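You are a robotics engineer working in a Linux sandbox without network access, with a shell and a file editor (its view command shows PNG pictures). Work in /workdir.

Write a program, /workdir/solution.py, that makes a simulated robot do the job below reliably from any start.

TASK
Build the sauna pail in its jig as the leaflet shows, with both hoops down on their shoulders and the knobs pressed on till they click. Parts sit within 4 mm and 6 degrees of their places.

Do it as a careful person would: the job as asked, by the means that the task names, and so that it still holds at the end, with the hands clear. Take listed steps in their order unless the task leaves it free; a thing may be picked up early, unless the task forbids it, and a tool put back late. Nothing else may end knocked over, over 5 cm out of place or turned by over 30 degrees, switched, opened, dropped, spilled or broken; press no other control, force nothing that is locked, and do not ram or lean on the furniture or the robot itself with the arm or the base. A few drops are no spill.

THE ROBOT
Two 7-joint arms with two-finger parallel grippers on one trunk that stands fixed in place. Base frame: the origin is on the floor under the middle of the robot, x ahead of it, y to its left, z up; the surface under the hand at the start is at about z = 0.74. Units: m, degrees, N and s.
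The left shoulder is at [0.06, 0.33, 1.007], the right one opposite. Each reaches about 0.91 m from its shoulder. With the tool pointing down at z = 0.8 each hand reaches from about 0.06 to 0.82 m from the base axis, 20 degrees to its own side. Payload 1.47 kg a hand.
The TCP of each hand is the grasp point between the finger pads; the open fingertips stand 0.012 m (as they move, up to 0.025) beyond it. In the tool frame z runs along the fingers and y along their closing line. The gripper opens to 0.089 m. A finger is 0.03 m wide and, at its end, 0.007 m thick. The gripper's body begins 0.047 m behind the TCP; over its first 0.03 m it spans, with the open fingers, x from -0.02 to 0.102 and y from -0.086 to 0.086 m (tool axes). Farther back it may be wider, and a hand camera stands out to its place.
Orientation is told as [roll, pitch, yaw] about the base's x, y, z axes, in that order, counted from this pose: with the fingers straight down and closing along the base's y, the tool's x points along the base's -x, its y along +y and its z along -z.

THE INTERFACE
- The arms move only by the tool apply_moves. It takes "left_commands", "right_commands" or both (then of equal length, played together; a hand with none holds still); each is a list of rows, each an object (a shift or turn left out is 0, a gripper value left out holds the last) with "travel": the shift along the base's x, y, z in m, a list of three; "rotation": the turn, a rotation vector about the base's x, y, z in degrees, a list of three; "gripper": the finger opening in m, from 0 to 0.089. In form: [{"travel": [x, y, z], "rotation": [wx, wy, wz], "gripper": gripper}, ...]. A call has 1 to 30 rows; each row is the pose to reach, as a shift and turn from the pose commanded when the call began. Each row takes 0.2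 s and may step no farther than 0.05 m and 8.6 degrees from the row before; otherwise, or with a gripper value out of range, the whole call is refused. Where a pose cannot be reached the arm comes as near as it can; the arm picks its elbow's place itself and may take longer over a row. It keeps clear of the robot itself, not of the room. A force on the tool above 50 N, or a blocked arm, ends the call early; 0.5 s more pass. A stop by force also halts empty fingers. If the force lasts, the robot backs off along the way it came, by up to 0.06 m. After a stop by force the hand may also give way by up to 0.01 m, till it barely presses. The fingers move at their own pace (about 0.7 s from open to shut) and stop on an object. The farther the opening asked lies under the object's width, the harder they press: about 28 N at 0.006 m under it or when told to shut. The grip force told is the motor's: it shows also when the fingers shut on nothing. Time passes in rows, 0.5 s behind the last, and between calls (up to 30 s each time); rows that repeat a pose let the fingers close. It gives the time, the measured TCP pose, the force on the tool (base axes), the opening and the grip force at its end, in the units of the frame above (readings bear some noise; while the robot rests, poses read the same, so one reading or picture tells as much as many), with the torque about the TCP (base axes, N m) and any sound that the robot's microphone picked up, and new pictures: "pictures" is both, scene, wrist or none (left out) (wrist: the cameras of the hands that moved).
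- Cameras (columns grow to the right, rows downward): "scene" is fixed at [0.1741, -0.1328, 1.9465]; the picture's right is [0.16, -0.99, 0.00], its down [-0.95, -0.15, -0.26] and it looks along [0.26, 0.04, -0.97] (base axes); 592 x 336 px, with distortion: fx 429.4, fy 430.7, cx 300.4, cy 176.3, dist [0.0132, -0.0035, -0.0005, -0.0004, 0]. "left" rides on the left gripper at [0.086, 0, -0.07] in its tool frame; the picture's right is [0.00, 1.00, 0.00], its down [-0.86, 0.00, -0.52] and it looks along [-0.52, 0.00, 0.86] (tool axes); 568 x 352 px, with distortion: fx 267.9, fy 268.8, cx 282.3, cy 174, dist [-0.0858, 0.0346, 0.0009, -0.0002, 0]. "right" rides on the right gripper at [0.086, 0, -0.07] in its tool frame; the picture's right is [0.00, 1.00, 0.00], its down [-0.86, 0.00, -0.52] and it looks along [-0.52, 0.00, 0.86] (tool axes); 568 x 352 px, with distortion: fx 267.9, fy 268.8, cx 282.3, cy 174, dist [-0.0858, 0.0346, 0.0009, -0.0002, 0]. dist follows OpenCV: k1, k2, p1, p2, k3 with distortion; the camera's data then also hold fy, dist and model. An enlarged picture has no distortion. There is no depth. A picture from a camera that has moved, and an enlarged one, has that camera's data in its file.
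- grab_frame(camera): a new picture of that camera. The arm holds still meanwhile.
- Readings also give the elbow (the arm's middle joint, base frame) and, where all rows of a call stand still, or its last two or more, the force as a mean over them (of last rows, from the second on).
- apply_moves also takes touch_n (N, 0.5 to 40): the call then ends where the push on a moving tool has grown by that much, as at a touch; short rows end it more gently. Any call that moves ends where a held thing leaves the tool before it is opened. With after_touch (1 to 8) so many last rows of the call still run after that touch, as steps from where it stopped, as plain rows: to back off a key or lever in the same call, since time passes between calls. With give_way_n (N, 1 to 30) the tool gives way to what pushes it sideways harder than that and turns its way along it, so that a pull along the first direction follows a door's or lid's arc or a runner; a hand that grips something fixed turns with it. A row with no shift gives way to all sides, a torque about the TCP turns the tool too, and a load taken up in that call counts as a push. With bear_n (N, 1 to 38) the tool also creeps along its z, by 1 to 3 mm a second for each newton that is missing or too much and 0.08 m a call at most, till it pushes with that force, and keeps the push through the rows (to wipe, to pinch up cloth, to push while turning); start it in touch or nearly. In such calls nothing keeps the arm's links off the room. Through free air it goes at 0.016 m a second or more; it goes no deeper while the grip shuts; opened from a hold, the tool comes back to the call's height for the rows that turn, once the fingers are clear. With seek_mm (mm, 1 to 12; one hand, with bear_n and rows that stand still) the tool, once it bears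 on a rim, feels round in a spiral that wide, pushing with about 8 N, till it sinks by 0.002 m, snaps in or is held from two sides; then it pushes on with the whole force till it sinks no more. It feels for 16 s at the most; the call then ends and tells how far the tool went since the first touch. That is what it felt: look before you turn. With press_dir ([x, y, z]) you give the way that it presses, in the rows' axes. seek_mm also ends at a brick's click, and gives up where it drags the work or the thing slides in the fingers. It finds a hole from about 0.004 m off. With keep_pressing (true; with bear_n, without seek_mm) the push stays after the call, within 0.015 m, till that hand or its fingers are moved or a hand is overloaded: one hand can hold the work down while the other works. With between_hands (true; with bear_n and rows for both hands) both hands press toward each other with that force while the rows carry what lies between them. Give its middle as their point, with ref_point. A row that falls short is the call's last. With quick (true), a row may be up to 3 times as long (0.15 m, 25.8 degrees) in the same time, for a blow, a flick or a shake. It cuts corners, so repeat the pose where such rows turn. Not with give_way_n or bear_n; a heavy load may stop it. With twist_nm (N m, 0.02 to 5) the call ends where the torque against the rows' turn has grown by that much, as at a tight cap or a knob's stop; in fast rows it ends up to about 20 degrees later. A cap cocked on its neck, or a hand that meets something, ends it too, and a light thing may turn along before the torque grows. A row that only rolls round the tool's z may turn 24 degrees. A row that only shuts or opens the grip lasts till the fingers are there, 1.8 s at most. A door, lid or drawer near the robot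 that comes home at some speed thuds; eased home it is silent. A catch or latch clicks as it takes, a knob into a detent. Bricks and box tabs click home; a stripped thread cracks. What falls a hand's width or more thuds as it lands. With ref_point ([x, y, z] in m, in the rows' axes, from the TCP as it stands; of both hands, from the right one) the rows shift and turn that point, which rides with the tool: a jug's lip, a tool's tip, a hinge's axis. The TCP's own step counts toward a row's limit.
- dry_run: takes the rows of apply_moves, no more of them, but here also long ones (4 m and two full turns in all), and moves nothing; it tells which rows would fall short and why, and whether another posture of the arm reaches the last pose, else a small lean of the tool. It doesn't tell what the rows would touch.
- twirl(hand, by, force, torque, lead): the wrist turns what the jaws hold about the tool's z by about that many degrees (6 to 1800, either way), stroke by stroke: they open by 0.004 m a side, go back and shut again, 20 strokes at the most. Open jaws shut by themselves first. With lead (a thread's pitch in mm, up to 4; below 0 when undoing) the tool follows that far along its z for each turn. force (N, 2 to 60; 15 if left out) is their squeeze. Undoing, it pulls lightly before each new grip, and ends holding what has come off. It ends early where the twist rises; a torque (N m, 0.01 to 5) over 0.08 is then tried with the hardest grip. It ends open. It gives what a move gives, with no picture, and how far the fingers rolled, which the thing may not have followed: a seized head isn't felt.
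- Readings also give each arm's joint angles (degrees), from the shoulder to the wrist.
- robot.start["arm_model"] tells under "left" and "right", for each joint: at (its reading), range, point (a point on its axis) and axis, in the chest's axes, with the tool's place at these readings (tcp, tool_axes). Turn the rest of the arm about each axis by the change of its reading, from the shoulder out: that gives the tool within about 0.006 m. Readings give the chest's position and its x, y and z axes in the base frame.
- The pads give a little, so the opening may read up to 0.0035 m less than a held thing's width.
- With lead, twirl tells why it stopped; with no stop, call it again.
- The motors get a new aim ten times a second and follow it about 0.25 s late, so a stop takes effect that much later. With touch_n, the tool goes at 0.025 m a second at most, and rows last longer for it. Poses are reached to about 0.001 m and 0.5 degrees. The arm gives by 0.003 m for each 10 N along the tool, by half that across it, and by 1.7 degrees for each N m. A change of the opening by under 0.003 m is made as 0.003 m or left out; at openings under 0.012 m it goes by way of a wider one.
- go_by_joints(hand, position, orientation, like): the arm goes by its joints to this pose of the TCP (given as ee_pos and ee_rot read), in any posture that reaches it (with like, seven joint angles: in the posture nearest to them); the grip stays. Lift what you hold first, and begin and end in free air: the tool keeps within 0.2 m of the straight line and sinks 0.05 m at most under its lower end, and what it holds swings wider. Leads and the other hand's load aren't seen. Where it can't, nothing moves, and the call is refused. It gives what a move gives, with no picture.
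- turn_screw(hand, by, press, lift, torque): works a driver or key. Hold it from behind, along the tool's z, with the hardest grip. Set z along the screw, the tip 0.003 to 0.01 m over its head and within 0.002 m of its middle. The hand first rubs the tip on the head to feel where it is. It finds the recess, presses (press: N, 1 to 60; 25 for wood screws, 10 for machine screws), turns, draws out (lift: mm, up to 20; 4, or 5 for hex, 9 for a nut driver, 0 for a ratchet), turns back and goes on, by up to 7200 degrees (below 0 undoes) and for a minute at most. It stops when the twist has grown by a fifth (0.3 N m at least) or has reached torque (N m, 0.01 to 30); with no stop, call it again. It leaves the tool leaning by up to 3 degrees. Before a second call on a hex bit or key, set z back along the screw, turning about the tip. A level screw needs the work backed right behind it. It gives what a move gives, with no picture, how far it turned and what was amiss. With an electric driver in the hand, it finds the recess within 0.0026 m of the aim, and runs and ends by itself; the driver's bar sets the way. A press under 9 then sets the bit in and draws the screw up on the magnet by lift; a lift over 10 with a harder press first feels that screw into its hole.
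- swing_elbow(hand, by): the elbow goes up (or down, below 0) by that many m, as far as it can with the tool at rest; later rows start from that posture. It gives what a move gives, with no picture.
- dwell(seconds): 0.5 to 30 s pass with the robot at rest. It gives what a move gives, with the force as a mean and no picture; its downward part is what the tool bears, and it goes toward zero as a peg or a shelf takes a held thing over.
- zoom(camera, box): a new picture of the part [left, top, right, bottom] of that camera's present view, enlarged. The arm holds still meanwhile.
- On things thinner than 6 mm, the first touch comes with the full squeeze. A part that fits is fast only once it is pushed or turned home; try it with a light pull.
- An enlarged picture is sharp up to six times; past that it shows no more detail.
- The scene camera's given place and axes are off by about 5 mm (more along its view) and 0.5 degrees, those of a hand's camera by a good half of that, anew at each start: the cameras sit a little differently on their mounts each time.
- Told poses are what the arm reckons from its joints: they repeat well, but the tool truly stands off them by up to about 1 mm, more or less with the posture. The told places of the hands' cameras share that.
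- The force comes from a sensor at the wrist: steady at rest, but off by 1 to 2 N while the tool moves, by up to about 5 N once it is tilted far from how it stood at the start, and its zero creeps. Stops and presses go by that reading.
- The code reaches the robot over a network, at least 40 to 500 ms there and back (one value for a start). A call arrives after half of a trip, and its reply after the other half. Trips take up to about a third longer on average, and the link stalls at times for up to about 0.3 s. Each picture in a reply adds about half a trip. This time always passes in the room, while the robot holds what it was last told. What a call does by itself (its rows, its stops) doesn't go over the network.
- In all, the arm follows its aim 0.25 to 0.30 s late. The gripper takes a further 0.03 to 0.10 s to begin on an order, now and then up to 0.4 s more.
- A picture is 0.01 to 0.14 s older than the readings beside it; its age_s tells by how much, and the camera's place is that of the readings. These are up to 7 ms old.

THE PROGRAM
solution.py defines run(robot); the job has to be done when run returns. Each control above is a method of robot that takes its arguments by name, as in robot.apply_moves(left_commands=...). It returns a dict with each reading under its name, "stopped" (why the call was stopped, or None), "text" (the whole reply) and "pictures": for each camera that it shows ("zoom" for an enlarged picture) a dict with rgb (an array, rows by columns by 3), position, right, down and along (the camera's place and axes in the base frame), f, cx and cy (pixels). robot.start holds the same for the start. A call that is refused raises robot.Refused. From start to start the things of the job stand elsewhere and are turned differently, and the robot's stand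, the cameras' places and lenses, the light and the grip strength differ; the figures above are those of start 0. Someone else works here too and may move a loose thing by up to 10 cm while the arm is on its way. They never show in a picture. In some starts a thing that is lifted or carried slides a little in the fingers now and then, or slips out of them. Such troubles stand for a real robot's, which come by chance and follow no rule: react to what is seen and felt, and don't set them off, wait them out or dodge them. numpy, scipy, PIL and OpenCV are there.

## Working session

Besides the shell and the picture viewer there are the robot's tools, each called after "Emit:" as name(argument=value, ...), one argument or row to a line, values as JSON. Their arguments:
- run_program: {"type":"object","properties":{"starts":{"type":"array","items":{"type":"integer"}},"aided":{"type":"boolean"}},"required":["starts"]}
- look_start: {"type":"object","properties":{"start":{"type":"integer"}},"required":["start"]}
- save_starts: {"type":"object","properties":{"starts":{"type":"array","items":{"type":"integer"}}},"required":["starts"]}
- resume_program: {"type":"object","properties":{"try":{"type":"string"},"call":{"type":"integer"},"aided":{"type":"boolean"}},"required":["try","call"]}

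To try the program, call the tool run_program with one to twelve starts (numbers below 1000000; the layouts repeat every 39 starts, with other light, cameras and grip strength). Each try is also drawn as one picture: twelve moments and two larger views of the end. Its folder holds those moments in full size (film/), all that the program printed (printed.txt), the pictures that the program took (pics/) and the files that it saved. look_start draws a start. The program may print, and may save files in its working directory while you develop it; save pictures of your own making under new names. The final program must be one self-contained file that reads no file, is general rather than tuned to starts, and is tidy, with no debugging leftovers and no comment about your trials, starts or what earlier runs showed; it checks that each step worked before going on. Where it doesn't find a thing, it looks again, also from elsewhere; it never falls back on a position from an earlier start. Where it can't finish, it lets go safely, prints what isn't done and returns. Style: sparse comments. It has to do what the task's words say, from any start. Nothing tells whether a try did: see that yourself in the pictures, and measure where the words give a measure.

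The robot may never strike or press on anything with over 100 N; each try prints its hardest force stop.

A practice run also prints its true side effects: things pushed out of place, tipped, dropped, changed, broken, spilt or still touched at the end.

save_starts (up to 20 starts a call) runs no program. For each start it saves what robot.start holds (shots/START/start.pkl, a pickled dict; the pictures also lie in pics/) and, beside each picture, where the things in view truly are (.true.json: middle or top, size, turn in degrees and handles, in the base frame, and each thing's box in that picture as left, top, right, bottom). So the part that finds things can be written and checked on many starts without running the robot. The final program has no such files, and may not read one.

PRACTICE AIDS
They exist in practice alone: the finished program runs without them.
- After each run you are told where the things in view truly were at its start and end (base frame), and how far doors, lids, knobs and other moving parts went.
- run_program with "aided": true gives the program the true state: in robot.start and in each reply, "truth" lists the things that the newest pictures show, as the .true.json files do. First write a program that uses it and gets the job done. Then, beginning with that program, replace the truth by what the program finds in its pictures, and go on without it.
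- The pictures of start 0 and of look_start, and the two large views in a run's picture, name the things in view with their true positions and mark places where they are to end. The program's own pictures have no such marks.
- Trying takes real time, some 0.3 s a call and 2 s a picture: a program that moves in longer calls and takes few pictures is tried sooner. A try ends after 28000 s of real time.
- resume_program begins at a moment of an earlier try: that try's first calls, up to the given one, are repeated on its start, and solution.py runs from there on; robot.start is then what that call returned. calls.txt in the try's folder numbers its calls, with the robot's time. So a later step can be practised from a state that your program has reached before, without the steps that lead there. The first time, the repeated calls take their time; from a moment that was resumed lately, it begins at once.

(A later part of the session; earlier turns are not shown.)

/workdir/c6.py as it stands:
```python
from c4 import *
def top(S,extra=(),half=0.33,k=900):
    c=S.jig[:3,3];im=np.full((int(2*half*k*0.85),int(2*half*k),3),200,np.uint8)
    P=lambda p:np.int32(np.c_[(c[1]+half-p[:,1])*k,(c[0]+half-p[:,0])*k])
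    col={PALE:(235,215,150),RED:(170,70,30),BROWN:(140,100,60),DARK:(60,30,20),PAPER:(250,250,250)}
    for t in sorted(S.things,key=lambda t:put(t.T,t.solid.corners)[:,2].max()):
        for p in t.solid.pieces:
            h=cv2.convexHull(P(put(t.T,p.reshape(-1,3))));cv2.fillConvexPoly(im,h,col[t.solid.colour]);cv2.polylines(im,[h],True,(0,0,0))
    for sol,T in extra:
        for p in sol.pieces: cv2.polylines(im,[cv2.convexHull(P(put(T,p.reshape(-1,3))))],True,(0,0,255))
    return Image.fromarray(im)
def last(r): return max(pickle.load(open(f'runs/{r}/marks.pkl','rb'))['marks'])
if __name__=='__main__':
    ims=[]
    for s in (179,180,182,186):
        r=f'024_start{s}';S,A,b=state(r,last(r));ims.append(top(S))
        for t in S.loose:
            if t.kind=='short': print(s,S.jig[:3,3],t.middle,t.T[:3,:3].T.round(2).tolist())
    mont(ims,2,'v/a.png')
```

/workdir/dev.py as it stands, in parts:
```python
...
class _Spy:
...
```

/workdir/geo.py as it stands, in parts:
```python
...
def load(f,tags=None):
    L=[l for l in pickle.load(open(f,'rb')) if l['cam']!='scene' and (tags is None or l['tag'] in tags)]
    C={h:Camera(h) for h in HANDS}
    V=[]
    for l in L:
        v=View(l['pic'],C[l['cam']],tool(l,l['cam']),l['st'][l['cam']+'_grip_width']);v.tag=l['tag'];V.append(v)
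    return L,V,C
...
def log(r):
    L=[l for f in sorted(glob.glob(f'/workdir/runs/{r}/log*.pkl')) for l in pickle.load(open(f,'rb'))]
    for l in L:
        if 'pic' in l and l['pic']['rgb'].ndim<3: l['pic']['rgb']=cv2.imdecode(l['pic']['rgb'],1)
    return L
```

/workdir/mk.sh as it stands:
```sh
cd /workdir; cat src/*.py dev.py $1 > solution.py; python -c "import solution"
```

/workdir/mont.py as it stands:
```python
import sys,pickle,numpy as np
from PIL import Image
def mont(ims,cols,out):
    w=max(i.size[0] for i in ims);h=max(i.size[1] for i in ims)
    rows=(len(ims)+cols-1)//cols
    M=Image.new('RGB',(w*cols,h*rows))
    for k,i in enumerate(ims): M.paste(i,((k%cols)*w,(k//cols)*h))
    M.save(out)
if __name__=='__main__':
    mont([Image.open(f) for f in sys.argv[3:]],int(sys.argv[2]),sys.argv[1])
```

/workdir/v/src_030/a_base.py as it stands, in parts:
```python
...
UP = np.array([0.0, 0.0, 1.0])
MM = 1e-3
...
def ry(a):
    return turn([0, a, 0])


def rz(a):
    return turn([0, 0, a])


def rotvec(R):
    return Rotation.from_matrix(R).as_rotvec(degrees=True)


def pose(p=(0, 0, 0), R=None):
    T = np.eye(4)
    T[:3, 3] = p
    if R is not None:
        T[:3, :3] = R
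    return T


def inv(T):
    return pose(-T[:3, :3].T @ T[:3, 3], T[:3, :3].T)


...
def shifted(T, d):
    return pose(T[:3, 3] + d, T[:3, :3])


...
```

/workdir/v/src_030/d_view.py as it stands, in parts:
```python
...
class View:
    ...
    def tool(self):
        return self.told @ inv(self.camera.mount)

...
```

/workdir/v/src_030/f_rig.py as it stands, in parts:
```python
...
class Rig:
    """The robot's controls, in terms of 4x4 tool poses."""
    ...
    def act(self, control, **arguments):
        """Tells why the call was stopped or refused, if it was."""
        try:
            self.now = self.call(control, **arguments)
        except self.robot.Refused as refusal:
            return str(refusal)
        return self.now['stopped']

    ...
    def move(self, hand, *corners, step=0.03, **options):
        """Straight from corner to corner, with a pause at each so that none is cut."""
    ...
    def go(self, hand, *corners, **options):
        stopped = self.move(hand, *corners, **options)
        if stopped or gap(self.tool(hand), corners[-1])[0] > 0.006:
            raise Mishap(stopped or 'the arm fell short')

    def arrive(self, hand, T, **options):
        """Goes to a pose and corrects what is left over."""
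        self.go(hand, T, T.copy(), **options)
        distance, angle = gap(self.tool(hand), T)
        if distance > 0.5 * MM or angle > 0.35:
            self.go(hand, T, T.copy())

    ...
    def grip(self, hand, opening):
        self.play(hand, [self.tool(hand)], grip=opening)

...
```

```bash
cd /workdir && cat src/b_solid.py src/c_parts.py src/d_view.py; head -c 1500 src/c_tints.py
```

```text
# ---------------------------------------------------------------- solids

FELT, PALE, BROWN, RED, DARK, PAPER, COPPER, PINE = range(8)


class Solid:
    """Convex pieces, each spanned by a lower and an upper ring of corners (mm, counter-clockwise)."""

    def __init__(self, pieces, colour, spacing=4.0, sheen=None):
        self.colour, self.sheen = colour, sheen or colour
        self.pieces = [np.array(p, float) * MM for p in pieces]
        self.corners = np.concatenate([p.reshape(-1, 3) for p in self.pieces])
        self.middle = (self.corners.min(0) + self.corners.max(0)) / 2
        self.radius = np.linalg.norm(self.corners - self.middle, axis=1).max()
        self.planes = np.tile([0, 0, 0, -1.0], (len(pieces), max(p.shape[1] for p in self.pieces) + 2, 1))
        edges, skin = [], []
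        for planes, (low, high) in zip(self.planes, self.pieces):
            low2, high2 = np.roll(low, -1, 0), np.roll(high, -1, 0)
            side = unit(np.cross(high2 - low, high - low2))
            cap = unit(np.cross(low - low.mean(0), low2 - low.mean(0)).sum(0))
            normals = np.r_[side, [cap, -cap]]
            planes[:len(normals)] = np.c_[normals, -(np.r_[low, high] @ normals.T).max(0)]
            for i in range(len(low)):
                edges += [(low[i], high[i], side[i], side[i - 1]), (low[i], low2[i], side[i], -cap),
                          (high[i], high2[i], side[i], cap)]
            layers = int(np.linalg.norm(high - low, axis=1).max() / (spacing * MM)) + 2
            for s in np.linspace(0, 1, layers):
                ring = low + s * (high - low)
                skin += [spread(a, b, spacing * MM) for a, b in zip(ring, np.roll(ring, -1, 0))]
                if s in (0, 1):
                    skin += [spread(a, ring.mean(0), spacing * MM) for a in np.concatenate(skin[-len(ring):])]
        skin = np.concatenate(skin)
        self.skin = skin[np.unique(np.round(skin / (0.7 * spacing * MM)), axis=0, return_index=True)[1]]
        self.skin = np.r_[self.corners, self.skin]
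        rows = []
        for a, b, n1, n2 in edges:
            rows += [(p, unit(b - a), n1, n2) for p in spread(a, b, 0.6 * spacing * MM)]
        p, t, n1, n2 = np.array(rows).transpose(1, 0, 2)
        free = (self.distance(p + 0.3 * MM * (n1 - n2)) > 0) & (self.distance(p + 0.3 * MM * (n2 - n1)) > 0)
        self.edge, self.tangent, self.n1, self.n2 = p[free], t[free], n1[free], n2[free]
        self.sharp = (self.n1 * self.n2).sum(1) < 0.7

    def core(self):
        """Points spread through the inside."""
        points = np.random.default_rng(0).uniform(self.corners.min(0), self.corners.max(0), (8000, 3))
        return points[self.distance(points) < -0.6 * MM][:180]

    def distance(self, points):
        """Signed distance, somewhat short near corners."""
        return (self.planes[..., :3] @ points.T + self.planes[..., 3:]).max(1).min(0)

    def hides(self, eye, points):
        """Which points lie behind this solid, as seen from the eye."""
        normals = self.planes[..., :3].transpose(1, 0, 2)
        rate = normals @ (points - eye).T + 1e-15
        cut = -(normals @ eye + self.planes[..., 3].T)[..., None] / rate
        enter, leave = np.where(rate < 0, cut, 0).max(0), np.where(rate > 0, cut, 1).min(0)
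        return (enter < np.minimum(leave, 1)).any(0)


def spread(a, b, step):
    n = max(1, int(round(np.linalg.norm(b - a) / step)))
    return a + (np.arange(n)[:, None] + 0.5) / n * (b - a)


def oblong(x0, x1, y0, y1, z):
    return [(x0, y0, z), (x1, y0, z), (x1, y1, z), (x0, y1, z)]


def box(x0, x1, y0, y1, z0, z1):
    return [oblong(x0, x1, y0, y1, z0), oblong(x0, x1, y0, y1, z1)]


def circle(r, z, n=20, x=0.0):
    a = np.arange(n) * 2 * np.pi / n
    return np.c_[x + r * np.cos(a), r * np.sin(a), np.full(n, z)]


def tube(inner, outer, z0, z1, n):
    rings = [(circle(inner, z, n), circle(outer, z, n)) for z in (z0, z1)]
    return [[[a[i - 1], b[i - 1], b[i], a[i]] for a, b in rings] for i in range(n)]


class Thing:
    def __init__(self, kind, T, solid=None):
        self.kind, self.T, self.solid = kind, T, solid or SOLIDS[kind]
        self.quality = self.cover = 0.0
        self.later_cost = None
        self.seated = kind not in ('wide', 'narrow', 'knob')

    @property
    def middle(self):
        return put(self.T, self.solid.middle)

    def skin(self):
        return put(self.T, self.solid.skin)


# ---------------------------------------------------------------- the kit, in mm

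APOTHEM = 68.7      # pail's axis to a stave's inner face, at its foot
PITCH = 360 / 14
LEAN = 1.6          # degrees by which the inner face leans inward
GROOVE_FLOOR = 10.0
RACK_FLOOR = 10.0
SHORT_HEIGHT, NECK_TOP, TALL_HEIGHT = 125.0, 175.0, 199.0
PEG_X = 0.7
SHOULDER = {'wide': 31.3, 'narrow': 95.2}
HOOP_RADIUS = {'wide': 84.85, 'narrow': 79.35}
HOOP_HEIGHT, BAR_HEIGHT, KNOB_HEIGHT = 17.0, 14.0, 18.0
RACK_SLOTS = 46.33 * np.arange(-3, 4)


def stave_pieces():
    """The origin is the middle of the inner face's lower edge; x points out of the pail."""
    def ring(z, thickness, chamfer=0.0):
        inner = APOTHEM - z * np.tan(np.radians(LEAN)) + chamfer
        outer, half = APOTHEM + thickness - chamfer, np.pi / 14
        y = inner * np.tan(half) - 0.2 - chamfer
        arc = np.linspace(-1, 1, 5) * (half - (0.2 + chamfer) / outer)
        return [(inner - APOTHEM, y, z), (inner - APOTHEM, -y, z)] + \
               [(outer * np.cos(a) - APOTHEM, outer * np.sin(a), z) for a in arc]
    return [[ring(0.4, 17.1), ring(30, 16.2)], [ring(30, 13.65), ring(48.5, 13.65)],
            [ring(48.5, 13.65), ring(95, 10.95)], [ring(95, 8.45), ring(113.5, 8.45)],
            [ring(113.5, 8.45), ring(124.6, 6.8, 0.2)]]


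def rack_pieces():
    x = np.r_[RACK_SLOTS[0] - 19.8, np.c_[RACK_SLOTS - 9.6, RACK_SLOTS + 9.6].ravel(), RACK_SLOTS[-1] + 19.8]
    return [box(x[0], x[-1], -28, 28, 0, RACK_FLOOR)] + [box(a, b, -28, 28, RACK_FLOOR, 26.6) for a, b in x.reshape(-1, 2)]


SOLIDS = {
    'short': Solid(stave_pieces(), PALE, sheen=PINE),
    'tall': Solid(stave_pieces() + [[oblong(-2.4, 4.8, -13.6, 13.6, 124.6), oblong(-4.2, 5.6, -11, 11, NECK_TOP)],
                                    [circle(4, NECK_TOP, 12, PEG_X), circle(3.9, TALL_HEIGHT - 0.4, 12, PEG_X)]], RED),
    'wide': Solid(tube(83.75, 86.0, 0, HOOP_HEIGHT, 40), RED, 5, COPPER),
    'narrow': Solid(tube(78.25, 80.5, 0, HOOP_HEIGHT, 40), RED, 5, COPPER),
    'bar': Solid([box(-83, 83, -11, 11, 0, BAR_HEIGHT)], RED),
    'knob': Solid([[circle(11, 0), circle(11, 15)], [circle(11, 15), circle(5, KNOB_HEIGHT)]], DARK, 2.5),
    'base': Solid([[circle(70, 20, 14), circle(70, 31.6, 14)]], PALE),
    'rim': Solid(tube(86.6, 100.8, 0, 27.7, 28), BROWN, 5),
    'floor': Solid([[circle(87, 0, 28), circle(87, GROOVE_FLOOR, 28)], box(-120, 120, -11, 11, 0, 5)], BROWN, 8),
    'rack': Solid(rack_pieces(), BROWN, 5),
    'leaflet': Solid([[oblong(0, 4, -214, 214, 0), oblong(150, 154, -214, 214, 265)]], PAPER, 9),
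}
SOLIDS['neck'] = Solid([piece / MM for piece in SOLIDS['tall'].pieces[5:]], RED, 2)
JIG = ('base', 'rim', 'floor')
NAMES = {'short': 'short stave', 'tall': 'tall stave', 'wide': 'wide hoop', 'narrow': 'narrow hoop',
         'bar': 'handle bar', 'knob': 'knob'}


def fingertip(opening):
    """How far the fingertips stand beyond the TCP; they swing on links of 55 mm."""
    return np.sqrt(0.055 ** 2 - (opening / 2 - 0.009) ** 2) - 0.030


@functools.cache
def gripper_solid(width):
    half, tip = width / 2, fingertip(width * MM) / MM
    swing = np.arcsin((half - 9) / 55) + np.radians(30)
    y, z = 35 + 59 * np.sin(swing), -100 + 59 * np.cos(swing)
    knuckle = [(half, tip - 48), (10, -100), (45, -100), (y + 3, z - 3), (y, z + 3), (half + 18, tip - 46)]
    finger = [box(-15.5, 15.5, half, half + 7, tip - 48, tip), box(-10, 10, half, half + 13, tip - 50, tip - 10),
              [[(x, y, z) for y, z in knuckle] for x in (-17, 17)]]
    body = [[oblong(-38, 38, -50, 50, -150), oblong(-23, 26, -53, 53, -46)], box(-58, -30, -15, 15, -122, -85),
            box(68, 110, -14, 14, -104, -66), [oblong(25, 45, -6, 6, -135), oblong(75, 95, -6, 6, -90)],
            [circle(48, -290, 8), circle(48, -150, 8)]]
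    return Solid(finger + [np.array(piece) * [-1, -1, 1] for piece in finger] + body, DARK, 25)


def gripper(opening):
    return gripper_solid(2 * round(opening / (2 * MM)))


# ---------------------------------------------------------------- pictures

class Camera:
    """What is learnt about a camera: how it truly sits against its told place, and where that is on the tool."""

    def __init__(self, name):
        self.name, self.offset, self.mounts, self.swatches = name, np.eye(4), [], []
        self.f = self.c = self.dist = self.size = None

    @property
    def mount(self):
        mean = np.mean(self.mounts[:40], 0)
        return pose(mean[:3, 3], Rotation.from_matrix(mean[:3, :3]).as_matrix())

    @property
    def felt(self):
        """The tint of the table's felt, the bluest thing on it."""
        swatches = np.concatenate(self.swatches)
        blue = swatches[:, 1] - swatches[:, 0]
        return np.median(swatches[blue > np.percentile(blue, 62)], 0)

    def raw_pixels(self, tool, points):
        p = put(inv(tool @ self.mount @ self.offset), points)
        xy = np.clip(p[:, :2] / np.maximum(p[:, 2:], 0.02), -1.3, 1.3)
        r2 = (xy * xy).sum(1, keepdims=True)
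        return xy * (1 + self.dist[0] * r2 + self.dist[1] * r2 * r2) * self.f + self.c


class View:
    """A picture without distortion, with its camera's pose."""

    def __init__(self, picture, camera, tool, opening):
        self.camera = camera
        self.f = np.array([picture['f'], picture.get('fy', picture['f'])])
        self.c = np.array([picture['cx'], picture['cy']])
        self.rgb = np.ascontiguousarray(picture['rgb'])
        self.size = np.array(self.rgb.shape[1::-1])
        if 'dist' in picture:
            camera.f, camera.c, camera.dist, camera.size = self.f, self.c, np.array(picture['dist'], float), self.size
            K = np.array([[self.f[0], 0, self.c[0]], [0, self.f[1], self.c[1]], [0, 0, 1]])
            self.rgb = cv2.undistort(self.rgb, K, camera.dist)
        axes = np.array([picture['right'], picture['down'], picture['along']], float).T
        self.told = pose(picture['position'], Rotation.from_matrix(axes).as_matrix())
        camera.mounts.append(inv(tool) @ self.told)
        self.tone = np.sqrt(cv2.GaussianBlur(self.rgb.astype(np.float32), (0, 0), 0.7) + 12)
        self.blind = np.zeros(self.rgb.shape[:2], np.uint8)
        for piece in gripper(opening).pieces[:6]:
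            uv = self.project(put(self.tool, piece.reshape(-1, 3)), self.told)
            cv2.fillConvexPoly(self.blind, cv2.convexHull(np.clip(uv, -9999, 9999).astype(np.int32)), 1)
        self.blind = cv2.dilate(self.blind, np.ones((3, 3)), iterations=int(self.f[0] / 130)) > 0
        if 'dist' in picture and len(camera.swatches) < 10:
            v, u, _, seen = self.pixels(grid((0.3, 0.75), (-0.55, 0.55), TABLE, 0.01).reshape(-1, 3))
            camera.swatches.append(tints(self.rgb[v[seen], u[seen]]))
        self.patches, self.staged = {}, []
        self.label = self.depth = self.gains = None

    def odds(self):
        return colour_odds(cv2.GaussianBlur(self.rgb.astype(np.float32), (0, 0), 0.6), self.camera.felt)

    def felt(self):
        return (self.odds[FELT] > 128) & (self.rgb.max(-1) < 245)

    @property
    def T(self):
        return self.told @ self.camera.offset

    @property
    def tool(self):
        return self.told @ inv(self.camera.mount)

    def local(self, points):
        return put(inv(self.T), points)

    def project(self, points, T=None):
        p = put(inv(self.T if T is None else T), points)
        return p[..., :2] / np.maximum(p[..., 2:], 1e-3) * self.f + self.c

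    def inside(self, uv, border=2):
        return ((uv >= border) & (uv <= self.size - 1 - border)).all(-1)

    def pixels(self, points):
        """Row, column and depth of the points, and which of them are in sight."""
        p = self.local(points)
        uv = p[:, :2] / np.maximum(p[:, 2:], 1e-3) * self.f + self.c
        u, v = np.clip(np.rint(uv), 0, self.size - 1).astype(int).T
        return v, u, p[:, 2], self.inside(uv) & ~self.blind[v, u]

    def rays(self, low, high):
        """The rays, at depth one, through a window of pixels."""
        x, y = (((np.arange(low[i], high[i]) - self.c[i]) / self.f[i]).astype(np.float32) for i in (0, 1))
        return x[None, :], y[:, None]

    def patch(self, thing):
        """The window that a thing covers, and its depth there."""
        key = thing.kind, thing.T.tobytes(), self.camera.offset.tobytes()
        if key not in self.patches:
            T = inv(self.T) @ thing.T
            windows = []
            for piece, planes in zip(thing.solid.pieces, thing.solid.planes):
                p = put(T, piece.reshape(-1, 3))
                uv = p[:, :2] / np.maximum(p[:, 2:], 0.01) * self.f + self.c
                low, high = np.maximum(uv.min(0), 0).astype(int), np.minimum(uv.max(0) + 2, self.size).astype(int)
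                if (high > low).all():
                    windows.append((low, high, (planes @ inv(T)).astype(np.float32)))
            first = np.min([w[0] for w in windows] or [(0, 0)], 0)
            last = np.max([w[1] for w in windows] or [(0, 0)], 0)
            depth = np.full((last - first)[::-1], np.inf, np.float32)
            for low, high, planes in windows:
                x, y = self.rays(low, high)
                a, b, c, d = planes.T[:, :, None, None]
                rate = a * x + b * y + c
                cut = -d / np.where(rate == 0, np.float32(1e-12), rate)
                enter, leave = np.where(rate < 0, cut, 0).max(0), np.where(rate >= 0, cut, np.inf).min(0)
                part = depth[window(low - first, high - first)]
                np.minimum(part, np.where(enter < leave, enter, np.inf), out=part)
            if len(self.patches) > 80:
                self.patches.clear()
            self.patches[key] = window(first, last), depth
        return self.patches[key]

    def stage(self, things):
        """Works out which of these things each pixel should show, and at what depth."""
        self.staged = list(things)
        self.label = np.full(self.blind.shape, -1, np.int8)
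        self.depth = np.full(self.blind.shape, np.inf, np.float32)
        for index, thing in enumerate(self.staged):
            where, depth = self.patch(thing)
            self.label[where][depth < self.depth[where]] = index
            np.minimum(self.depth[where], depth, out=self.depth[where])
        return self

    def area(self, thing):
        """The pixels that lie well within a staged thing."""
        return (cv2.erode(np.uint8(self.label == self.staged.index(thing)), None) > 0) & ~self.blind

    def gain(self, thing):
        """The evidence for a thing that isn't staged, summed over the area that it would show; and that area."""
        where, depth = self.patch(thing)
        seen = (depth < self.depth[where]) & ~self.blind[where]
        alike = np.array([other.solid.colour == thing.solid.colour for other in self.staged] + [False])
        gains, behind = self.gains[thing.solid.colour][where][seen], alike[self.label[where][seen]]
        area = (depth[seen] / self.f[0]) ** 2
        return np.where(behind, np.minimum(gains, 0), gains) @ area, area[~behind].sum()

    def shows(self, thing, points, slack=3 * MM):
        """Which of a thing's points no other staged thing hides."""
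        v, u, depth, seen = self.pixels(points)
        own = self.staged.index(thing) if thing in self.staged else -2
        return seen & ((self.label[v, u] == own) | (self.depth[v, u] > depth - slack))


def grid(xs, ys, z, step):
    x, y = np.meshgrid(np.arange(*xs, step), np.arange(*ys, step), indexing='ij')
    return np.stack([x, y, np.full_like(x, z)], -1)


def window(low, high):
    return slice(low[1], high[1]), slice(low[0], high[0])


def sample(image, uv):
    uv = uv.astype(np.float32)
    return cv2.remap(image, uv[..., 0], uv[..., 1], cv2.INTER_LINEAR, borderMode=cv2.BORDER_REPLICATE)


def thinned(index, most):
    return index[np.linspace(0, len(index) - 1, min(len(index), most)).astype(int)]


def visible_edges(thing, view, most=120):
    """Indices of the edge points in sight, and which of them lie on the outline."""
    solid = thing.solid
    eye = put(inv(thing.T), view.T[:3, 3])
    sight = unit(eye - solid.edge)
    a, b = (solid.n1 * sight).sum(1), (solid.n2 * sight).sum(1)
    outline = a * b <= 0
    index = np.flatnonzero(outline | (solid.sharp & (a > 0.15) & (b > 0.15)))
    index = thinned(index[view.shows(thing, put(thing.T, solid.edge[index]))], 2 * most)
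    lifted = solid.edge[index] + 0.4 * MM * unit(solid.n1[index] + solid.n2[index])
    index = thinned(index[~solid.hides(eye, lifted)], most)
    return index, outline[index]


def match_edges(thing, view, index, outline, reach):
    """For each edge point the likeliest edge in the picture within reach (m): its pixel, normal and merit."""
    solid, R = thing.solid, thing.T[:3, :3]
    points = put(thing.T, solid.edge[index])
    uv = view.project(points)
    along = unit(view.project(points + MM * solid.tangent[index] @ R.T) - uv)
    normal = along[:, ::-1] * [1, -1]
    out = view.project(points + MM * (solid.n1[index] + solid.n2[index]) @ R.T) - uv
    normal *= np.where((normal * out).sum(1) < 0, -1, 1)[:, None]
    span = float(np.clip(reach * view.f[0] / np.median(view.local(points)[:, 2]), 1.6, 30))
    steps = np.arange(-np.ceil(span) - 3, np.ceil(span) + 3.1, 0.5)
    line = uv[:, None] + steps[:, None] * normal[:, None]
    tone = sum(sample(view.tone, line + s * along[:, None]) for s in (-1.2, 0, 1.2)) / 3
    slope = np.linalg.norm(tone[:, 2:] - tone[:, :-2], axis=2)
    before, here, after = slope[:, :-2], slope[:, 1:-1], slope[:, 2:]
    steps, line = steps[2:-2], line[:, 2:-2]
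    merit = here ** 2 / (here ** 2 + 0.45 ** 2) * ((here >= before) & (here > after)) * view.inside(line)
    within, beyond = (sample(view.odds[solid.sheen], line + s * normal[:, None]) / 255 for s in (-1.8, 2.5))
    merit *= (0.15 + 0.85 * within) * np.where(outline[:, None], 1 - 0.45 * beyond, 0.3 + 0.4 * beyond)
    best = (merit * np.exp(-0.5 * (steps / (0.7 * span)) ** 2) * (np.abs(steps) <= span + 0.5)).argmax(1)
    pick = np.arange(len(index)), best
    bend = np.minimum(before[pick] - 2 * here[pick] + after[pick], -1e-6)
    offset = steps[best] + np.clip(0.25 * (before[pick] - after[pick]) / bend, -0.25, 0.25)
    return uv + offset[:, None] * normal, normal, merit[pick] * (best > 0)


def nudge(x):
    return pose(x[:3], turn(np.degrees(x[3:])))


def refine(things, views, leeway, reaches=(4, 2, 1), frame=None, cameras=(), most=120):
    """Moves the things as one until their edges meet the pictures', and tells how well they do.

    The leeway is how far they may well be off along (mm) and about (degrees) the frame's axes.
    The cameras named have their offsets fitted too.
    """
    frame = pose(things[0].middle) if frame is None else frame
    starts, offsets = [inv(frame) @ thing.T for thing in things], [camera.offset for camera in cameras]
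    leeway = np.r_[leeway, np.tile([4, 4, 4, 0.5, 0.5, 0.5], len(cameras))]
    stiffness = (np.maximum(leeway, 1e-3) * np.tile([MM] * 3 + [np.pi / 180] * 3, 1 + len(cameras))) ** -2.0
    x, quality = np.zeros(len(leeway)), 0.0
    for reach in reaches:
        matches = []
        for view, thing in itertools.product(views, things):
            index, outline = visible_edges(thing, view, most)
            if len(index) >= 6:
                matches.append((view, thing, index, *match_edges(thing, view, index, outline, reach * MM)))
        for _ in range(3 * bool(matches)):
            H, g, fits = np.diag(stiffness), -stiffness * x, []
            for view, thing, index, uv, normal, merit in matches:
                points = put(thing.T, thing.solid.edge[index])
                p = view.local(points)
                scale = view.f[0] / p[:, 2]
                miss = ((p[:, :2] / p[:, 2:] * view.f + view.c - uv) * normal).sum(1) / scale
                slope = np.c_[normal, -(normal * p[:, :2]).sum(1) / p[:, 2]]
                lever = (points - frame[:3, 3]) @ frame[:3, :3] - x[:3]
                push = slope @ view.T[:3, :3].T @ frame[:3, :3]
                J = np.zeros((len(p), len(x)))
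                J[:, :6] = np.c_[push, np.cross(lever, push)]
                if view.camera in cameras:
                    k = 6 + 6 * cameras.index(view.camera)
                    J[:, k:k + 6] = -np.c_[slope, np.cross(p, slope)]
                noise = np.hypot(0.4 / scale, 0.25 * MM)
                weight = merit / (1 + (miss / np.maximum(noise, 0.35 * reach * MM)) ** 2) / noise ** 2 * 0.3
                H, g = H + (J.T * weight) @ J, g - J.T @ (weight * miss)
                fits.append(merit * np.exp(-0.5 * (miss / (1.5 * noise)) ** 2))
            x, quality = x + np.linalg.solve(H, g), np.concatenate(fits).mean()
            for thing, start in zip(things, starts):
                thing.T = frame @ nudge(x[:6]) @ start
            for k, (camera, offset) in enumerate(zip(cameras, offsets)):
                camera.offset = offset @ nudge(x[6 + 6 * k:12 + 6 * k])
    return quality


# ---------------------------------------------------------------- colours

# Log red/green, blue/green and green, less the felt's: class, share, mean, spread, correlations.
TINTS = (
    (FELT, 0.04, (0.020, -0.009, -0.37), (0.022, 0.017, 0.23), (-0.18, -0.55, 0.25)),
    (FELT, 1.46, (0.000, -0.002, 0.03), (0.017, 0.015, 0.27), (-0.08, -0.46, 0.04)),
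    (PALE, 0.02, (0.153, -0.227, -0.65), (0.035, 0.066, 0.41), (-0.48, -0.15, -0.55)),
    (PALE, 0.52, (0.185, -0.335, -0.04), (0.033, 0.039, 0.23), (-0.66, -0.42, 0.13)),
    (PALE, 0.46, (0.123, -0.272, 0.44), (0.034, 0.035, 0.16), (-0.67, -0.46, 0.35)),
    (BROWN, 0.39, (0.326, -0.465, -0.75), (0.044, 0.092, 0.26), (-0.84, -0.48, 0.43)),
    (BROWN, 0.13, (0.224, -0.256, -0.54), (0.059, 0.086, 0.35), (-0.92, -0.49, 0.40)),
    (BROWN, 0.48, (0.281, -0.387, -0.09), (0.037, 0.068, 0.21), (-0.83, -0.51, 0.35)),
    (RED, 0.20, (0.579, -0.722, -0.71), (0.035, 0.075, 0.24), (-0.71, -0.33, 0.25)),
    (RED, 0.23, (0.501, -0.480, -0.72), (0.041, 0.075, 0.22), (-0.74, -0.29, 0.19)),
    (RED, 0.08, (0.400, -0.315, -0.58), (0.053, 0.067, 0.27), (-0.78, -0.34, 0.21)),
    (RED, 0.19, (0.444, -0.483, -0.07), (0.059, 0.095, 0.23), (-0.80, -0.62, 0.31)),
    (DARK, 0.06, (0.279, -0.144, -1.41), (0.063, 0.055, 0.24), (-0.70, -0.34, 0.13)),
    (DARK, 0.19, (0.258, -0.150, -0.54), (0.062, 0.044, 0.32), (-0.85, -0.61, 0.47)),
    (PAPER, 0.05, (0.145, -0.151, -0.15), (0.043, 0.038, 0.19), (-0.66, -0.17, -0.07)),
    (PAPER, 0.20, (0.070
```

```bash
cd /workdir && grep -n "tall" runs/030_start261/dev.txt | cut -c1-260 | head -30; sed -n 1,40p runs/030_start261/dev.txt | cut -c1-200; cat tx.py c9.py
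```

```text
1:@0 stock stock 0 built; missing [] [('short', [0.742, -0.341, 0.783], 51, 0.43, 1.31), ('tall', [0.667, -0.32, 0.776], 73, 0.49, 2.93)]
2:@85  @85  in the way of short [('tall', [0.67, -0.32, 0.78])]
3:@85  tall stops 2 right [ 0.667 -0.32   0.776] tilt 73 tool 7 18 w 36 4.4 0.3 19.8 to [0.769 0.1   0.74 ]
11:@128  tall stops 0 right [ 0.623 -0.074  0.839] tilt 0 tool 0 0 w 9 0.0 0.0 0.0 to [ 0.53  -0.112  0.75 ]
19:@158  tall stops 1 right [0.669 0.1   0.749] tilt 88 tool 46 41 w 36 0.6 0.5 9.6 to [0.772 0.123 0.74 ]
24:@185  tall stops 0 left [0.769 0.12  0.839] tilt 0 tool 20 20 w 9 0.1 0.5 1.5 to [ 0.53  -0.249  0.75 ]
25:Looking again: a tall stave is gone.
26:@189 stock stock 1 built; missing [] [('short', [0.507, 0.101, 0.748], 88, 0.58, 3.01), ('tall', [0.845, 0.197, 0.748], 88, 0.5, 2.97)]
27:@239  tall stops 2 left [0.845 0.197 0.748] tilt 88 tool 42 42 w 36 0.9 0.5 18.0 to [0.449 0.459 0.74 ]
31:@263  tall stops 1 left [0.449 0.36  0.749] tilt 88 tool 34 53 w 36 0.3 0.8 9.6 to [0.772 0.123 0.74 ]
33:@271 stock stock 1 built; missing [] [('short', [0.508, 0.101, 0.748], 88, 0.57, 3.01), ('tall', [0.448, 0.362, 0.749], 88, 0.47, 2.98)]
34:@321  tall stops 1 left [0.448 0.362 0.749] tilt 88 tool 34 53 w 36 0.3 0.8 9.6 to [0.772 0.123 0.74 ]
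39:@345  tall stops 0 left [0.769 0.12  0.839] tilt 0 tool 20 20 w 9 0.1 0.5 1.5 to [ 0.53  -0.249  0.75 ]
@0 stock stock 0 built; missing [] [('short', [0.742, -0.341, 0.783], 51, 0.43, 1.31), ('tall', [0.667, -0.32, 0.776], 73, 0.49, 2.93)]
@85  @85  in the way of short [('tall', [0.67, -0.32, 0.78])]
@85  tall stops 2 right [ 0.667 -0.32   0.776] tilt 73 tool 7 18 w 36 4.4 0.3 19.8 to [0.769 0.1   0.74 ]
  pick 0.7 2.94 [0.0015 0.153 ]
  grip 0.0357 [-0.05 -0.3   0.64] [0.0006 0.3605]
  lower True [ 7.2  0.4 -0.8]
@106  @106  short stops 2 right [ 0.742 -0.341  0.783] tilt 51 tool 19 18 w 34 6.6 0.1 29.8 to [0.465 0.144 0.74 ]
  pick 0.73 2.38 [0.0012 0.6264]
  grip 0.0345 [-0.69 -0.27  0.08] [0.0006 0.2418]
  lower True [ 6.6 -0.3  0.4]
@128  tall stops 0 right [ 0.623 -0.074  0.839] tilt 0 tool 0 0 w 9 0.0 0.0 0.0 to [ 0.53  -0.112  0.75 ]
  pick 0.69 2.97 [0.0011 0.8211]
  grip 0.0096 [-0.33 -0.13  0.08] [0.001 0.265]
  held 0.66 0 [-0.7  0.3  0.1] [-0.4  0.2 -0. ]
  target 0.57 [-0.5 -0.7 -0. ]
  lower False [-1.   0.5  0.5]
  lower True [-0.4  0.2  3.4]
  placed 0.58 [-0.3 -0.6 -0.4] [ 0.1 -0.3 -0.1]
@158  tall stops 1 right [0.669 0.1   0.749] tilt 88 tool 46 41 w 36 0.6 0.5 9.6 to [0.772 0.123 0.74 ]
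  pick 0.75 3.04 [0.0019 0.9635]
  grip 0.0351 [-1.19 -0.13  0.1 ] [0.0012 0.2782]
  held 0.74 0 [-0.9  0.2  0.8] [-0.2  0.7 -0.4]
  lower True [-0.7  0.4  6.4]
@185  tall stops 0 left [0.769 0.12  0.839] tilt 0 tool 20 20 w 9 0.1 0.5 1.5 to [ 0.53  -0.249  0.75 ]
Looking again: a tall stave is gone.
@189 stock stock 1 built; missing [] [('short', [0.507, 0.101, 0.748], 88, 0.58, 3.01), ('tall', [0.845, 0.197, 0.748], 88, 0.5, 2.97)]
@239  tall stops 2 left [0.845 0.197 0.748] tilt 88 tool 42 42 w 36 0.9 0.5 18.0 to [0.449 0.459 0.74 ]
  pick 0.59 3.04 [0.0004 0.3797]
  grip 0.0357 [ 0.38 -0.05  0.33] [0.0004 0.2077]
  lower True [ 5.3 -0.2  0.5]
@263  tall stops 1 left [0.449 0.36  0.749] tilt 88 tool 34 53 w 36 0.3 0.8 9.6 to [0.772 0.123 0.74 ]
Looking again: something has turned up.
@271 stock stock 1 built; missing [] [('short', [0.508, 0.101, 0.748], 88, 0.57, 3.01), ('tall', [0.448, 0.362, 0.749], 88, 0.47, 2.98)]
@321  tall stops 1 left [0.448 0.362 0.749] tilt 88 tool 34 53 w 36 0.3 0.8 9.6 to [0.772 0.123 0.74 ]
  pick 0.71 3.03 [0.0024 0.6603]
  grip 0.0351 [ 0.51 -0.24  0.1 ] [0.0005 0.2731]
  held 0.65 0 [-0.5  0.2  0.1] [ 0.1 -0.3 -0.1]
  lower True [-0.7  0.6  7.4]
@345  tall stops 0 left [0.769 0.12  0.839] tilt 0 tool 20 20 w 9 0.1 0.5 1.5 to [ 0.53  -0.249  0.75 ]
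  pick 0.64 2.95 [0.0023 0.7071]
import pickle,sys,glob,re
D=pickle.load(open(glob.glob(f'/workdir/runs/{sys.argv[1]}/marks.pkl')[0],'rb'))
for n,k,a,t in D['texts']:
    if int(sys.argv[2])<=n<=int(sys.argv[3]):
        h='left' if 'left_commands' in a or a.get('hand')=='left' else 'right' if 'right_commands' in a or a.get('hand')=='right' else (sys.argv[4] if len(sys.argv)>4 else 'left')
        rows=a.get(h+'_commands',[])
        s=' | '.join(l.replace(h+'_','') for l in t.splitlines() if (l.startswith(h) and 'joint' not in l and 'elbow' not in l) or not l.startswith(('left','right','chest','clock')))
        print(n,k,h,len(rows),[round(x*1000,1) for x in rows[-1]['travel']] if rows else '',{x:y for x,y in a.items() if 'comm' not in x and x not in('like','hand','position','orientation')},s[:int(sys.argv[5]) if len(sys.argv)>5 else 330])
from c6 import *
r=sys.argv[1];L=[l for l in log(r) if 'pic' in l and int(sys.argv[2])<=l['n']<=int(sys.argv[3])]
print([l['n'] for l in L])
mont([Image.fromarray(l['pic']['rgb']) for l in L],3,'v/a.png')
```

```bash
cd /workdir && python tx.py 030_start261 172 188 right 420; echo; python tx.py 030_start261 334 345 left 420; OMP_NUM_THREADS=1 python - <<'E'
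from geo import *
L=[l for l in log('030_start261') if 'pic' in l and 170<=l['n']<=190 or 'pic' in l and 330<=l['n']<=350]
for l in L:
    tr=[t for t in (l['truth'] or []) if 'tall' in t.get('name','')]
    print(l['n'],l['cam'],[(t.get('middle') or t.get('top'),t.get('turn'),{k:v for k,v in t.items() if k in('tilt','rpy','lean')}) for t in tr])
print(L[0]['truth'][0])
E
```

```text
173 go_by_joints right 0  {} ee_pos: [0.7195, 0.0965, 1.0764] | ee_rot: [-37.0, 2.1, 109.1] | ft_force: [-1.0, -0.4, -0.7] | wrist_torque: [0.03, -0.15, 0.02] | grip_width: 0.0351 | finger_force: 28.1
175 go_by_joints right 0  {} ee_pos: [0.7353, 0.1009, 1.0922] | ee_rot: [-28.9, -25.0, 84.1] | ft_force: [-1.1, -0.6, -0.6] | wrist_torque: [0.05, -0.17, 0.01] | grip_width: 0.0351 | finger_force: 28.0
176 go_by_joints right 0  {} ee_pos: [0.7526, 0.1036, 1.0907] | ee_rot: [-0.2, -42.0, 45.0] | ft_force: [-1.7, -0.9, -0.9] | wrist_torque: [0.09, -0.25, -0.03] | grip_width: 0.0351 | finger_force: 27.9
177 apply_moves right 9 [1.7, 1.6, -229.5] {} ee_pos: [0.7541, 0.1053, 0.8621] | ee_rot: [-0.3, -41.0, 45.1] | ft_force: [-1.3, -1.1, -1.0] | wrist_torque: [0.13, -0.2, 0.0] | grip_width: 0.0351 | finger_force: 27.7
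178 dwell right 0  {'seconds': 0.5} ee_pos: [0.7539, 0.1048, 0.8614] | ee_rot: [-0.3, -40.9, 45.1] | ft_force: [-1.5, -0.8, -0.7] | mean force: [-1.47, -0.75, -0.87] | wrist_torque: [0.08, -0.22, -0.02] | grip_width: 0.0351 | finger_force: 28.0
179 zoom right 0  {'camera': 'right', 'box': [58, 80, 497, 352]} 1.23 times; it has an f, cx and cy of its own
180 apply_moves right 4 [-0.4, -0.6, -22.4] {} ee_pos: [0.7535, 0.1051, 0.8381] | ee_rot: [0.0, -41.3, 44.9] | ft_force: [-1.5, -0.9, -0.7] | wrist_torque: [0.09, -0.21, -0.01] | grip_width: 0.0351 | finger_force: 27.9
181 apply_moves right 1 [-0.0, -0.9, 0.9] {} ee_pos: [0.7533, 0.1038, 0.8399] | ee_rot: [0.3, -41.8, 44.2] | ft_force: [-1.5, -0.8, -0.8] | wrist_torque: [0.08, -0.23, -0.02] | grip_width: 0.0351 | finger_force: 27.5
182 apply_moves right 10 [0.2, 0.4, -14.9] {'touch_n': 2.5} ee_pos: [0.7541, 0.1048, 0.8314] | ee_rot: [-0.1, -41.4, 44.5] | ft_force: [-1.5, -0.8, -0.2] | wrist_torque: [0.12, -0.27, -0.02] | grip_width: 0.0351 | finger_force: 27.6 | stopped in row 9 (right hand): the force on the tool changed by as much as was asked; the commanded pose now lies on the row's line, as far along as the tool got
183 apply_moves right 1 [0.0, 0.0, 0.0] {} ee_pos: [0.7541, 0.1048, 0.8313] | ee_rot: [-0.1, -41.3, 44.5] | ft_force: [-1.6, -1.0, -0.6] | mean force: [-1.51, -0.95, -0.54] | wrist_torque: [0.11, -0.24, -0.02] | grip_width: 0.0441 | finger_force: 0.0
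184 apply_moves right 6 [-23.6, -23.1, 37.6] {} ee_pos: [0.7296, 0.0807, 0.8681] | ee_rot: [-0.1, -41.3, 44.4] | ft_force: [-1.5, -0.9, -0.4] | wrist_torque: [0.08, -0.22, -0.03] | grip_width: 0.0441 | finger_force: 0.2
185 apply_moves right 8 [1.7, 1.4, 159.2] {} ee_pos: [0.7316, 0.083, 1.0284] | ee_rot: [0.2, -40.8, 45.1] | ft_force: [-1.5, -0.8, -0.7] | mean force: [-1.6, -0.99, -0.52] | wrist_torque: [0.1, -0.22, -0.02] | grip_width: 0.0441 | finger_force: 0.1
186 go_by_joints right 0  {} ee_pos: [0.2496, -0.5997, 1.15] | ee_rot: [0.0, 0.1, 40.1] | ft_force: [-0.2, -0.4, 0.2] | wrist_torque: [0.05, -0.03, 0.01] | grip_width: 0.0441 | finger_force: 0.0
187 go_by_joints left 0  {} ee_pos: [0.7556, 0.1405, 1.0284] | ee_rot: [0.2, -19.7, -44.9] | ft_force: [0.3, 0.2, 0.3] | wrist_torque: [-0.04, 0.07, 0.0] | grip_width: 0.0887 | finger_force: 0.0
188 dwell right 0  {'seconds': 0.5} ee_pos: [0.2499, -0.5999, 1.15] | ee_rot: [0.0, 0.1, 40.1] | ft_force: [-0.2, -0.3, 0.0] | mean force: [-0.21, -0.31, -0.01] | wrist_torque: [0.04, -0.04, 0.01] | grip_width: 0.0441 | finger_force: 0.0

334 apply_moves left 6 [-0.3, 0.3, 30.1] {} ee_pos: [0.4491, 0.3744, 0.8003] | ee_rot: [0.4, -34.3, 89.5] | ft_force: [0.3, -0.1, -0.3] | wrist_torque: [0.06, 0.02, -0.01] | grip_width: 0.0351 | finger_force: 27.8
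335 apply_moves left 10 [-1.2, 2.1, 230.7] {} ee_pos: [0.4478, 0.3771, 1.0313] | ee_rot: [-0.5, -34.3, 90.1] | ft_force: [0.6, -0.2, -0.2] | mean force: [0.5, -0.34, 0.17] | wrist_torque: [0.06, 0.07, 0.01] | grip_width: 0.0351 | finger_force: 27.6
336 go_by_joints left 0  {} ee_pos: [0.7537, 0.1043, 1.0859] | ee_rot: [-0.1, 52.7, -134.9] | ft_force: [0.8, -0.3, -0.2] | wrist_torque: [0.04, 0.08, 0.05] | grip_width: 0.0351 | finger_force: 27.7
337 apply_moves left 8 [-0.2, 0.1, -230.6] {} ee_pos: [0.7537, 0.1049, 0.8555] | ee_rot: [0.0, 52.8, -135.2] | ft_force: [0.8, -0.3, 0.2] | wrist_torque: [0.0, 0.1, 0.03] | grip_width: 0.0351 | finger_force: 28.1
338 dwell left 0  {'seconds': 0.5} ee_pos: [0.7535, 0.105, 0.8551] | ee_rot: [-0.1, 52.8, -135.3] | ft_force: [0.7, -0.3, 0.0] | mean force: [0.76, -0.13, -0.07] | wrist_torque: [0.03, 0.08, 0.05] | grip_width: 0.0351 | finger_force: 28.0
339 zoom left 0  {'camera': 'left', 'box': [87, 0, 514, 265]} 1.26 times; it has an f, cx and cy of its own
340 apply_moves left 4 [-0.0, -0.3, -21.4] {} ee_pos: [0.7531, 0.1045, 0.8333] | ee_rot: [-0.1, 52.8, -135.3] | ft_force: [0.9, 0.2, -0.2] | wrist_torque: [0.0, 0.08, 0.02] | grip_width: 0.0351 | finger_force: 28.6
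341 apply_moves left 1 [0.4, 0.2, 0.4] {} ee_pos: [0.7531, 0.1046, 0.8334] | ee_rot: [-0.1, 52.8, -135.3] | ft_force: [0.8, 0.1, -0.2] | wrist_torque: [0.0, 0.09, 0.02] | grip_width: 0.0351 | finger_force: 28.1
342 apply_moves left 10 [0.4, 0.1, -13.7] {'touch_n': 2.5} ee_pos: [0.7543, 0.1045, 0.8269] | ee_rot: [-0.3, 53.3, -135.5] | ft_force: [1.2, -0.1, 0.7] | wrist_torque: [0.03, 0.03, 0.04] | grip_width: 0.0351 | finger_force: 27.8 | stopped in row 8 (left hand): the force on the tool changed by as much as was asked; the commanded pose now lies on the row's line, as far along as the tool got
343 apply_moves left 1 [0.0, 0.0, 0.0] {} ee_pos: [0.7542, 0.1045, 0.8268] | ee_rot: [-0.3, 53.3, -135.5] | ft_force: [0.9, -0.1, 0.2] | mean force: [0.99, -0.06, 0.22] | wrist_torque: [0.01, 0.09, 0.04] | grip_width: 0.0441 | finger_force: 0.1
344 apply_moves left 6 [-28.4, -28.3, 29.9] {} ee_pos: [0.7255, 0.0758, 0.8567] | ee_rot: [-0.1, 53.3, -134.9] | ft_force: [0.9, -0.3, 0.0] | wrist_torque: [0.07, 0.07, 0.07] | grip_width: 0.0441 | finger_force: 0.0
345 apply_moves left 8 [-0.1, 0.5, 169.3] {} ee_pos: [0.7255, 0.0768, 1.0266] | ee_rot: [0.2, 52.9, -134.8] | ft_force: [0.9, -0.4, 0.1] | mean force: [0.64, -0.21, 0.37] | wrist_torque: [0.06, 0.08, 0.08] | grip_width: 0.0441 | finger_force: 0.1
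179 right [(None, None, {'tilt': 2}), (None, None, {'tilt': 0})]
189 left [(None, None, {'tilt': 88}), (None, None, {'tilt': 0})]
339 left [(None, None, {'tilt': 2}), (None, None, {'tilt': 0})]
349 left [(None, None, {'tilt': 0}), (None, None, {'tilt': 0})]
{'name': 'tall brown stave', 'centre': [0.769, 0.121, 0.869], 'size': [0.022, 0.038, 0.199], 'yaw': -134.0, 'tilt': 2, 'foot_top_z': [0.77, 0.969]}
```

```bash
cd /workdir && grep -n "" runs/030_start261/calls.txt | sed -n 172,190p | cut -c1-200; python - <<'E'
import pickle
D=pickle.load(open('/workdir/runs/030_start261/marks.pkl','rb'))
print([(i+1,t[0],t[1]) for i,t in enumerate(D['texts']) if 178<=t[0]<=185])
E
cat x1.py | head -30; cat x2.py
```

```text
172:172 333.9 s go_by_joints
173:173 336.4 s apply_moves
174:174 337.6 s dwell
175:175 337.8 s zoom
176:176 339.5 s apply_moves
177:177 340.4 s apply_moves
178:178 342.9 s apply_moves
179:179 344.0 s apply_moves
180:180 345.9 s apply_moves
181:181 348.2 s apply_moves
182:182 351.1 s go_by_joints
183:183 353.3 s go_by_joints
184:184 354.5 s dwell
185:185 354.6 s grab_frame
186:186 360.3 s go_by_joints
187:187 361.5 s dwell
188:188 361.7 s grab_frame
189:189 363.8 s go_by_joints
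190:190 365.0 s dwell
[(174, 178, 'dwell'), (175, 179, 'zoom'), (176, 180, 'apply_moves'), (177, 181, 'apply_moves'), (178, 182, 'apply_moves'), (179, 183, 'apply_moves'), (180, 184, 'apply_moves'), (181, 185, 'apply_moves')]

RESUME=('024_start173',177)
def MAIN(b):
    S,rig=b.scene,b.rig
    import random
    for kind,n in (('tall',4),('short',4)):
        for i in range(n):
            t=[t for t in S.loose if t.kind==kind][-1]
            if tilt(t.T)<10:
                P=Planner(rig.arm,S);c=P.clearings(t,False);random.shuffle(c)
                ws=[(w[0],j,w) for j,(sp,_) in enumerate(c[:25]) for w in [P.transfer(t,t.T,sp,GRASPS[kind])] if w and (abs(sp[2,1])>0.9)==(i==1)]
                _,a,p=min(ws)[2];print('lay',kind,p.spot[2,:2].round(1))
                if not b.pick(t,a): continue
                t=b.set_down(p);t.quality=0.4;S.loose.append(t);b.leave(p)
            for _ in range(2):
                if t in S.loose: b.move_on([t],[])
            t=S.loose[-1];T0=t.T;rig.rest();v=rig.picture(b.origin.hand);S.recheck(t,[v]);b.note('stood',v.stage(S.things))
            print('STOOD',round(t.quality,2),round(t.cover,2),np.round(gap(T0,t.T),4))

RESUME=('028_start221',449)
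```

```bash
cd /workdir && cat > solution.py <<'E'
import pickle
def run(robot):
    D=pickle.load(open('/workdir/runs/030_start261/marks.pkl','rb'))
    def see(tag):
        r=robot.grab_frame(camera='right')
        print(tag,[(t['centre'],t['tilt']) for t in r['truth'] if 'tall' in t['name'] and t['centre'][0]>0.7])
    see('start')
    for i in range(177,182):
        n,k,a,t=D['texts'][i]
        r=getattr(robot,k)(**a);see((n,r['right_ee_pos'],r['right_ft_force']))
E
```

```text
(no output)
```

Emit:
resume_program(
  try="030_start261",
  call=177,
  aided=true,
)

```text
start 261: the program ran to its end; ended at 355 s after 11 calls; force stops 0; side effects: none; picture: runs/031_start261/film.png
truly, at the start (base frame, m): tall brown stave middle [0.667, -0.32, 0.776], turned 131.0 degrees; short pale stave middle [0.411, -0.28, 0.802], turned 23.0 degrees; short pale stave middle [0.742, -0.34, 0.783], turned -170.0 degrees; short pale stave middle [0.702, -0.295, 0.802], turned -170.0 degrees; short pale stave middle [0.374, -0.218, 0.802], turned 20.0 degrees; short pale stave middle [0.424, -0.421, 0.802], turned -143.0 degrees; short pale stave middle [0.466, -0.069, 0.802], turned 169.0 degrees; tall brown stave middle [0.623, -0.075, 0.839], turned 129.0 degrees; short pale stave middle [0.528, -0.298, 0.802], turned -95.0 degrees; short pale stave middle [0.373, 0.195, 0.802], turned -100.0 degrees; short pale stave middle [0.376, 0.244, 0.802], turned -3.0 degrees; short pale stave middle [0.355, -0.114, 0.802], turned 91.0 degrees; short pale stave middle [0.372, 0.069, 0.802], turned 175.0 degrees; short pale stave middle [0.675, -0.138, 0.802], turned -43.0 degrees; wide copper hoop middle [0.576, 0.233, 0.748], turned 70.0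 degrees; narrow copper hoop middle [0.475, -0.639, 0.748], turned -133.0 degrees
truly, at the end (base frame, m): tall brown stave middle [0.845, 0.197, 0.749], turned -135.0 degrees; short pale stave middle [0.411, -0.28, 0.802], turned 23.0 degrees; short pale stave middle [0.508, 0.101, 0.749], turned 135.0 degrees; short pale stave middle [0.702, -0.295, 0.802], turned -170.0 degrees; short pale stave middle [0.374, -0.218, 0.802], turned 20.0 degrees; short pale stave middle [0.424, -0.421, 0.802], turned -143.0 degrees; short pale stave middle [0.466, -0.069, 0.802], turned 169.0 degrees; tall brown stave middle [0.531, -0.105, 0.85], turned 90.0 degrees; short pale stave middle [0.528, -0.298, 0.802], turned -95.0 degrees; short pale stave middle [0.373, 0.195, 0.802], turned -100.0 degrees; short pale stave middle [0.376, 0.244, 0.802], turned -3.0 degrees; short pale stave middle [0.355, -0.114, 0.802], turned 91.0 degrees; short pale stave middle [0.372, 0.069, 0.802], turned 175.0 degrees; short pale stave middle [0.675, -0.138, 0.802], turned -43.0 degrees; wide copper hoop middle [0.576, 0.233, 0.748], turned 70.0 degrees; narrow copper hoop middle [0.475, -0.639, 0.748], turned -133.0 degrees
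start [([0.77, 0.121, 0.846], 2)]
(182, [0.7545, 0.1046, 0.8327], [-1.4, -1.0, -0.3]) [([0.77, 0.121, 0.84], 2)]
(183, [0.7546, 0.1046, 0.8327], [-1.5, -1.0, -0.7]) [([0.776, 0.127, 0.839], 7)]
(184, [0.7299, 0.0809, 0.8694], [-1.6, -1.3, -0.8]) [([0.845, 0.197, 0.749], 88)]
(185, [0.7322, 0.0829, 1.0293], [-1.3, -1.2, -0.6]) [([0.845, 0.197, 0.749], 88)]
(186, [0.2492, -0.6001, 1.1497], [-0.2, -0.2, 0.2]) [([0.845, 0.197, 0.749], 88)]
```

```bash
cd /workdir && cat > x3.py <<'E'
def run(robot):
    D=pickle.load(open('/workdir/runs/030_start261/marks.pkl','rb'))
    class R: pass
    spy=_Spy(robot);spy.start={**D['start'],**robot.start}
    rig=Rig(spy);h='right'
    def see():
        r=robot.grab_frame(camera='right')
        return [(t['centre'],t['tilt']) for t in r['truth'] if 'tall' in t['name'] and t['centre'][0]>0.7][0]
    foot=pose([0.772,0.123,0.748],rz(-135))
    def leaned(T,foot,a): return foot@pose(R=ry(a))@inv(foot)@T
    T=leaned(rig.tool(h),foot,1.6)
    for a in LEANS:
        rig.arrive(h,T)
        s=see()
        rig.move(h,shifted(T,-0.014*UP),step=0.0015,touch_n=2.5)
        s1=see();err=rotvec((inv(foot)@rig.tool(h)@inv(T)@foot)[:3,:3]).round(1);z=(rig.tool(h)[2,3]-T[2,3])/MM
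        rig.grip(h,0.0436);rig.act(robot.dwell,seconds=1.5)
        s2=see();print(s[1],s1,err,round(z,1),s2,'next',a)
        if s2[1]>3: return
        rig.grip(h,0);T=leaned(shifted(rig.tool(h),0.008*UP),foot,a);rig.go(h,shifted(rig.tool(h),0.008*UP))
LEANS=(-0.5,0.5,-1,1,-1.5,1.5,2,2.5,3,4,5,0)
E
sh mk.sh x3.py
```

```text
(no output)
```

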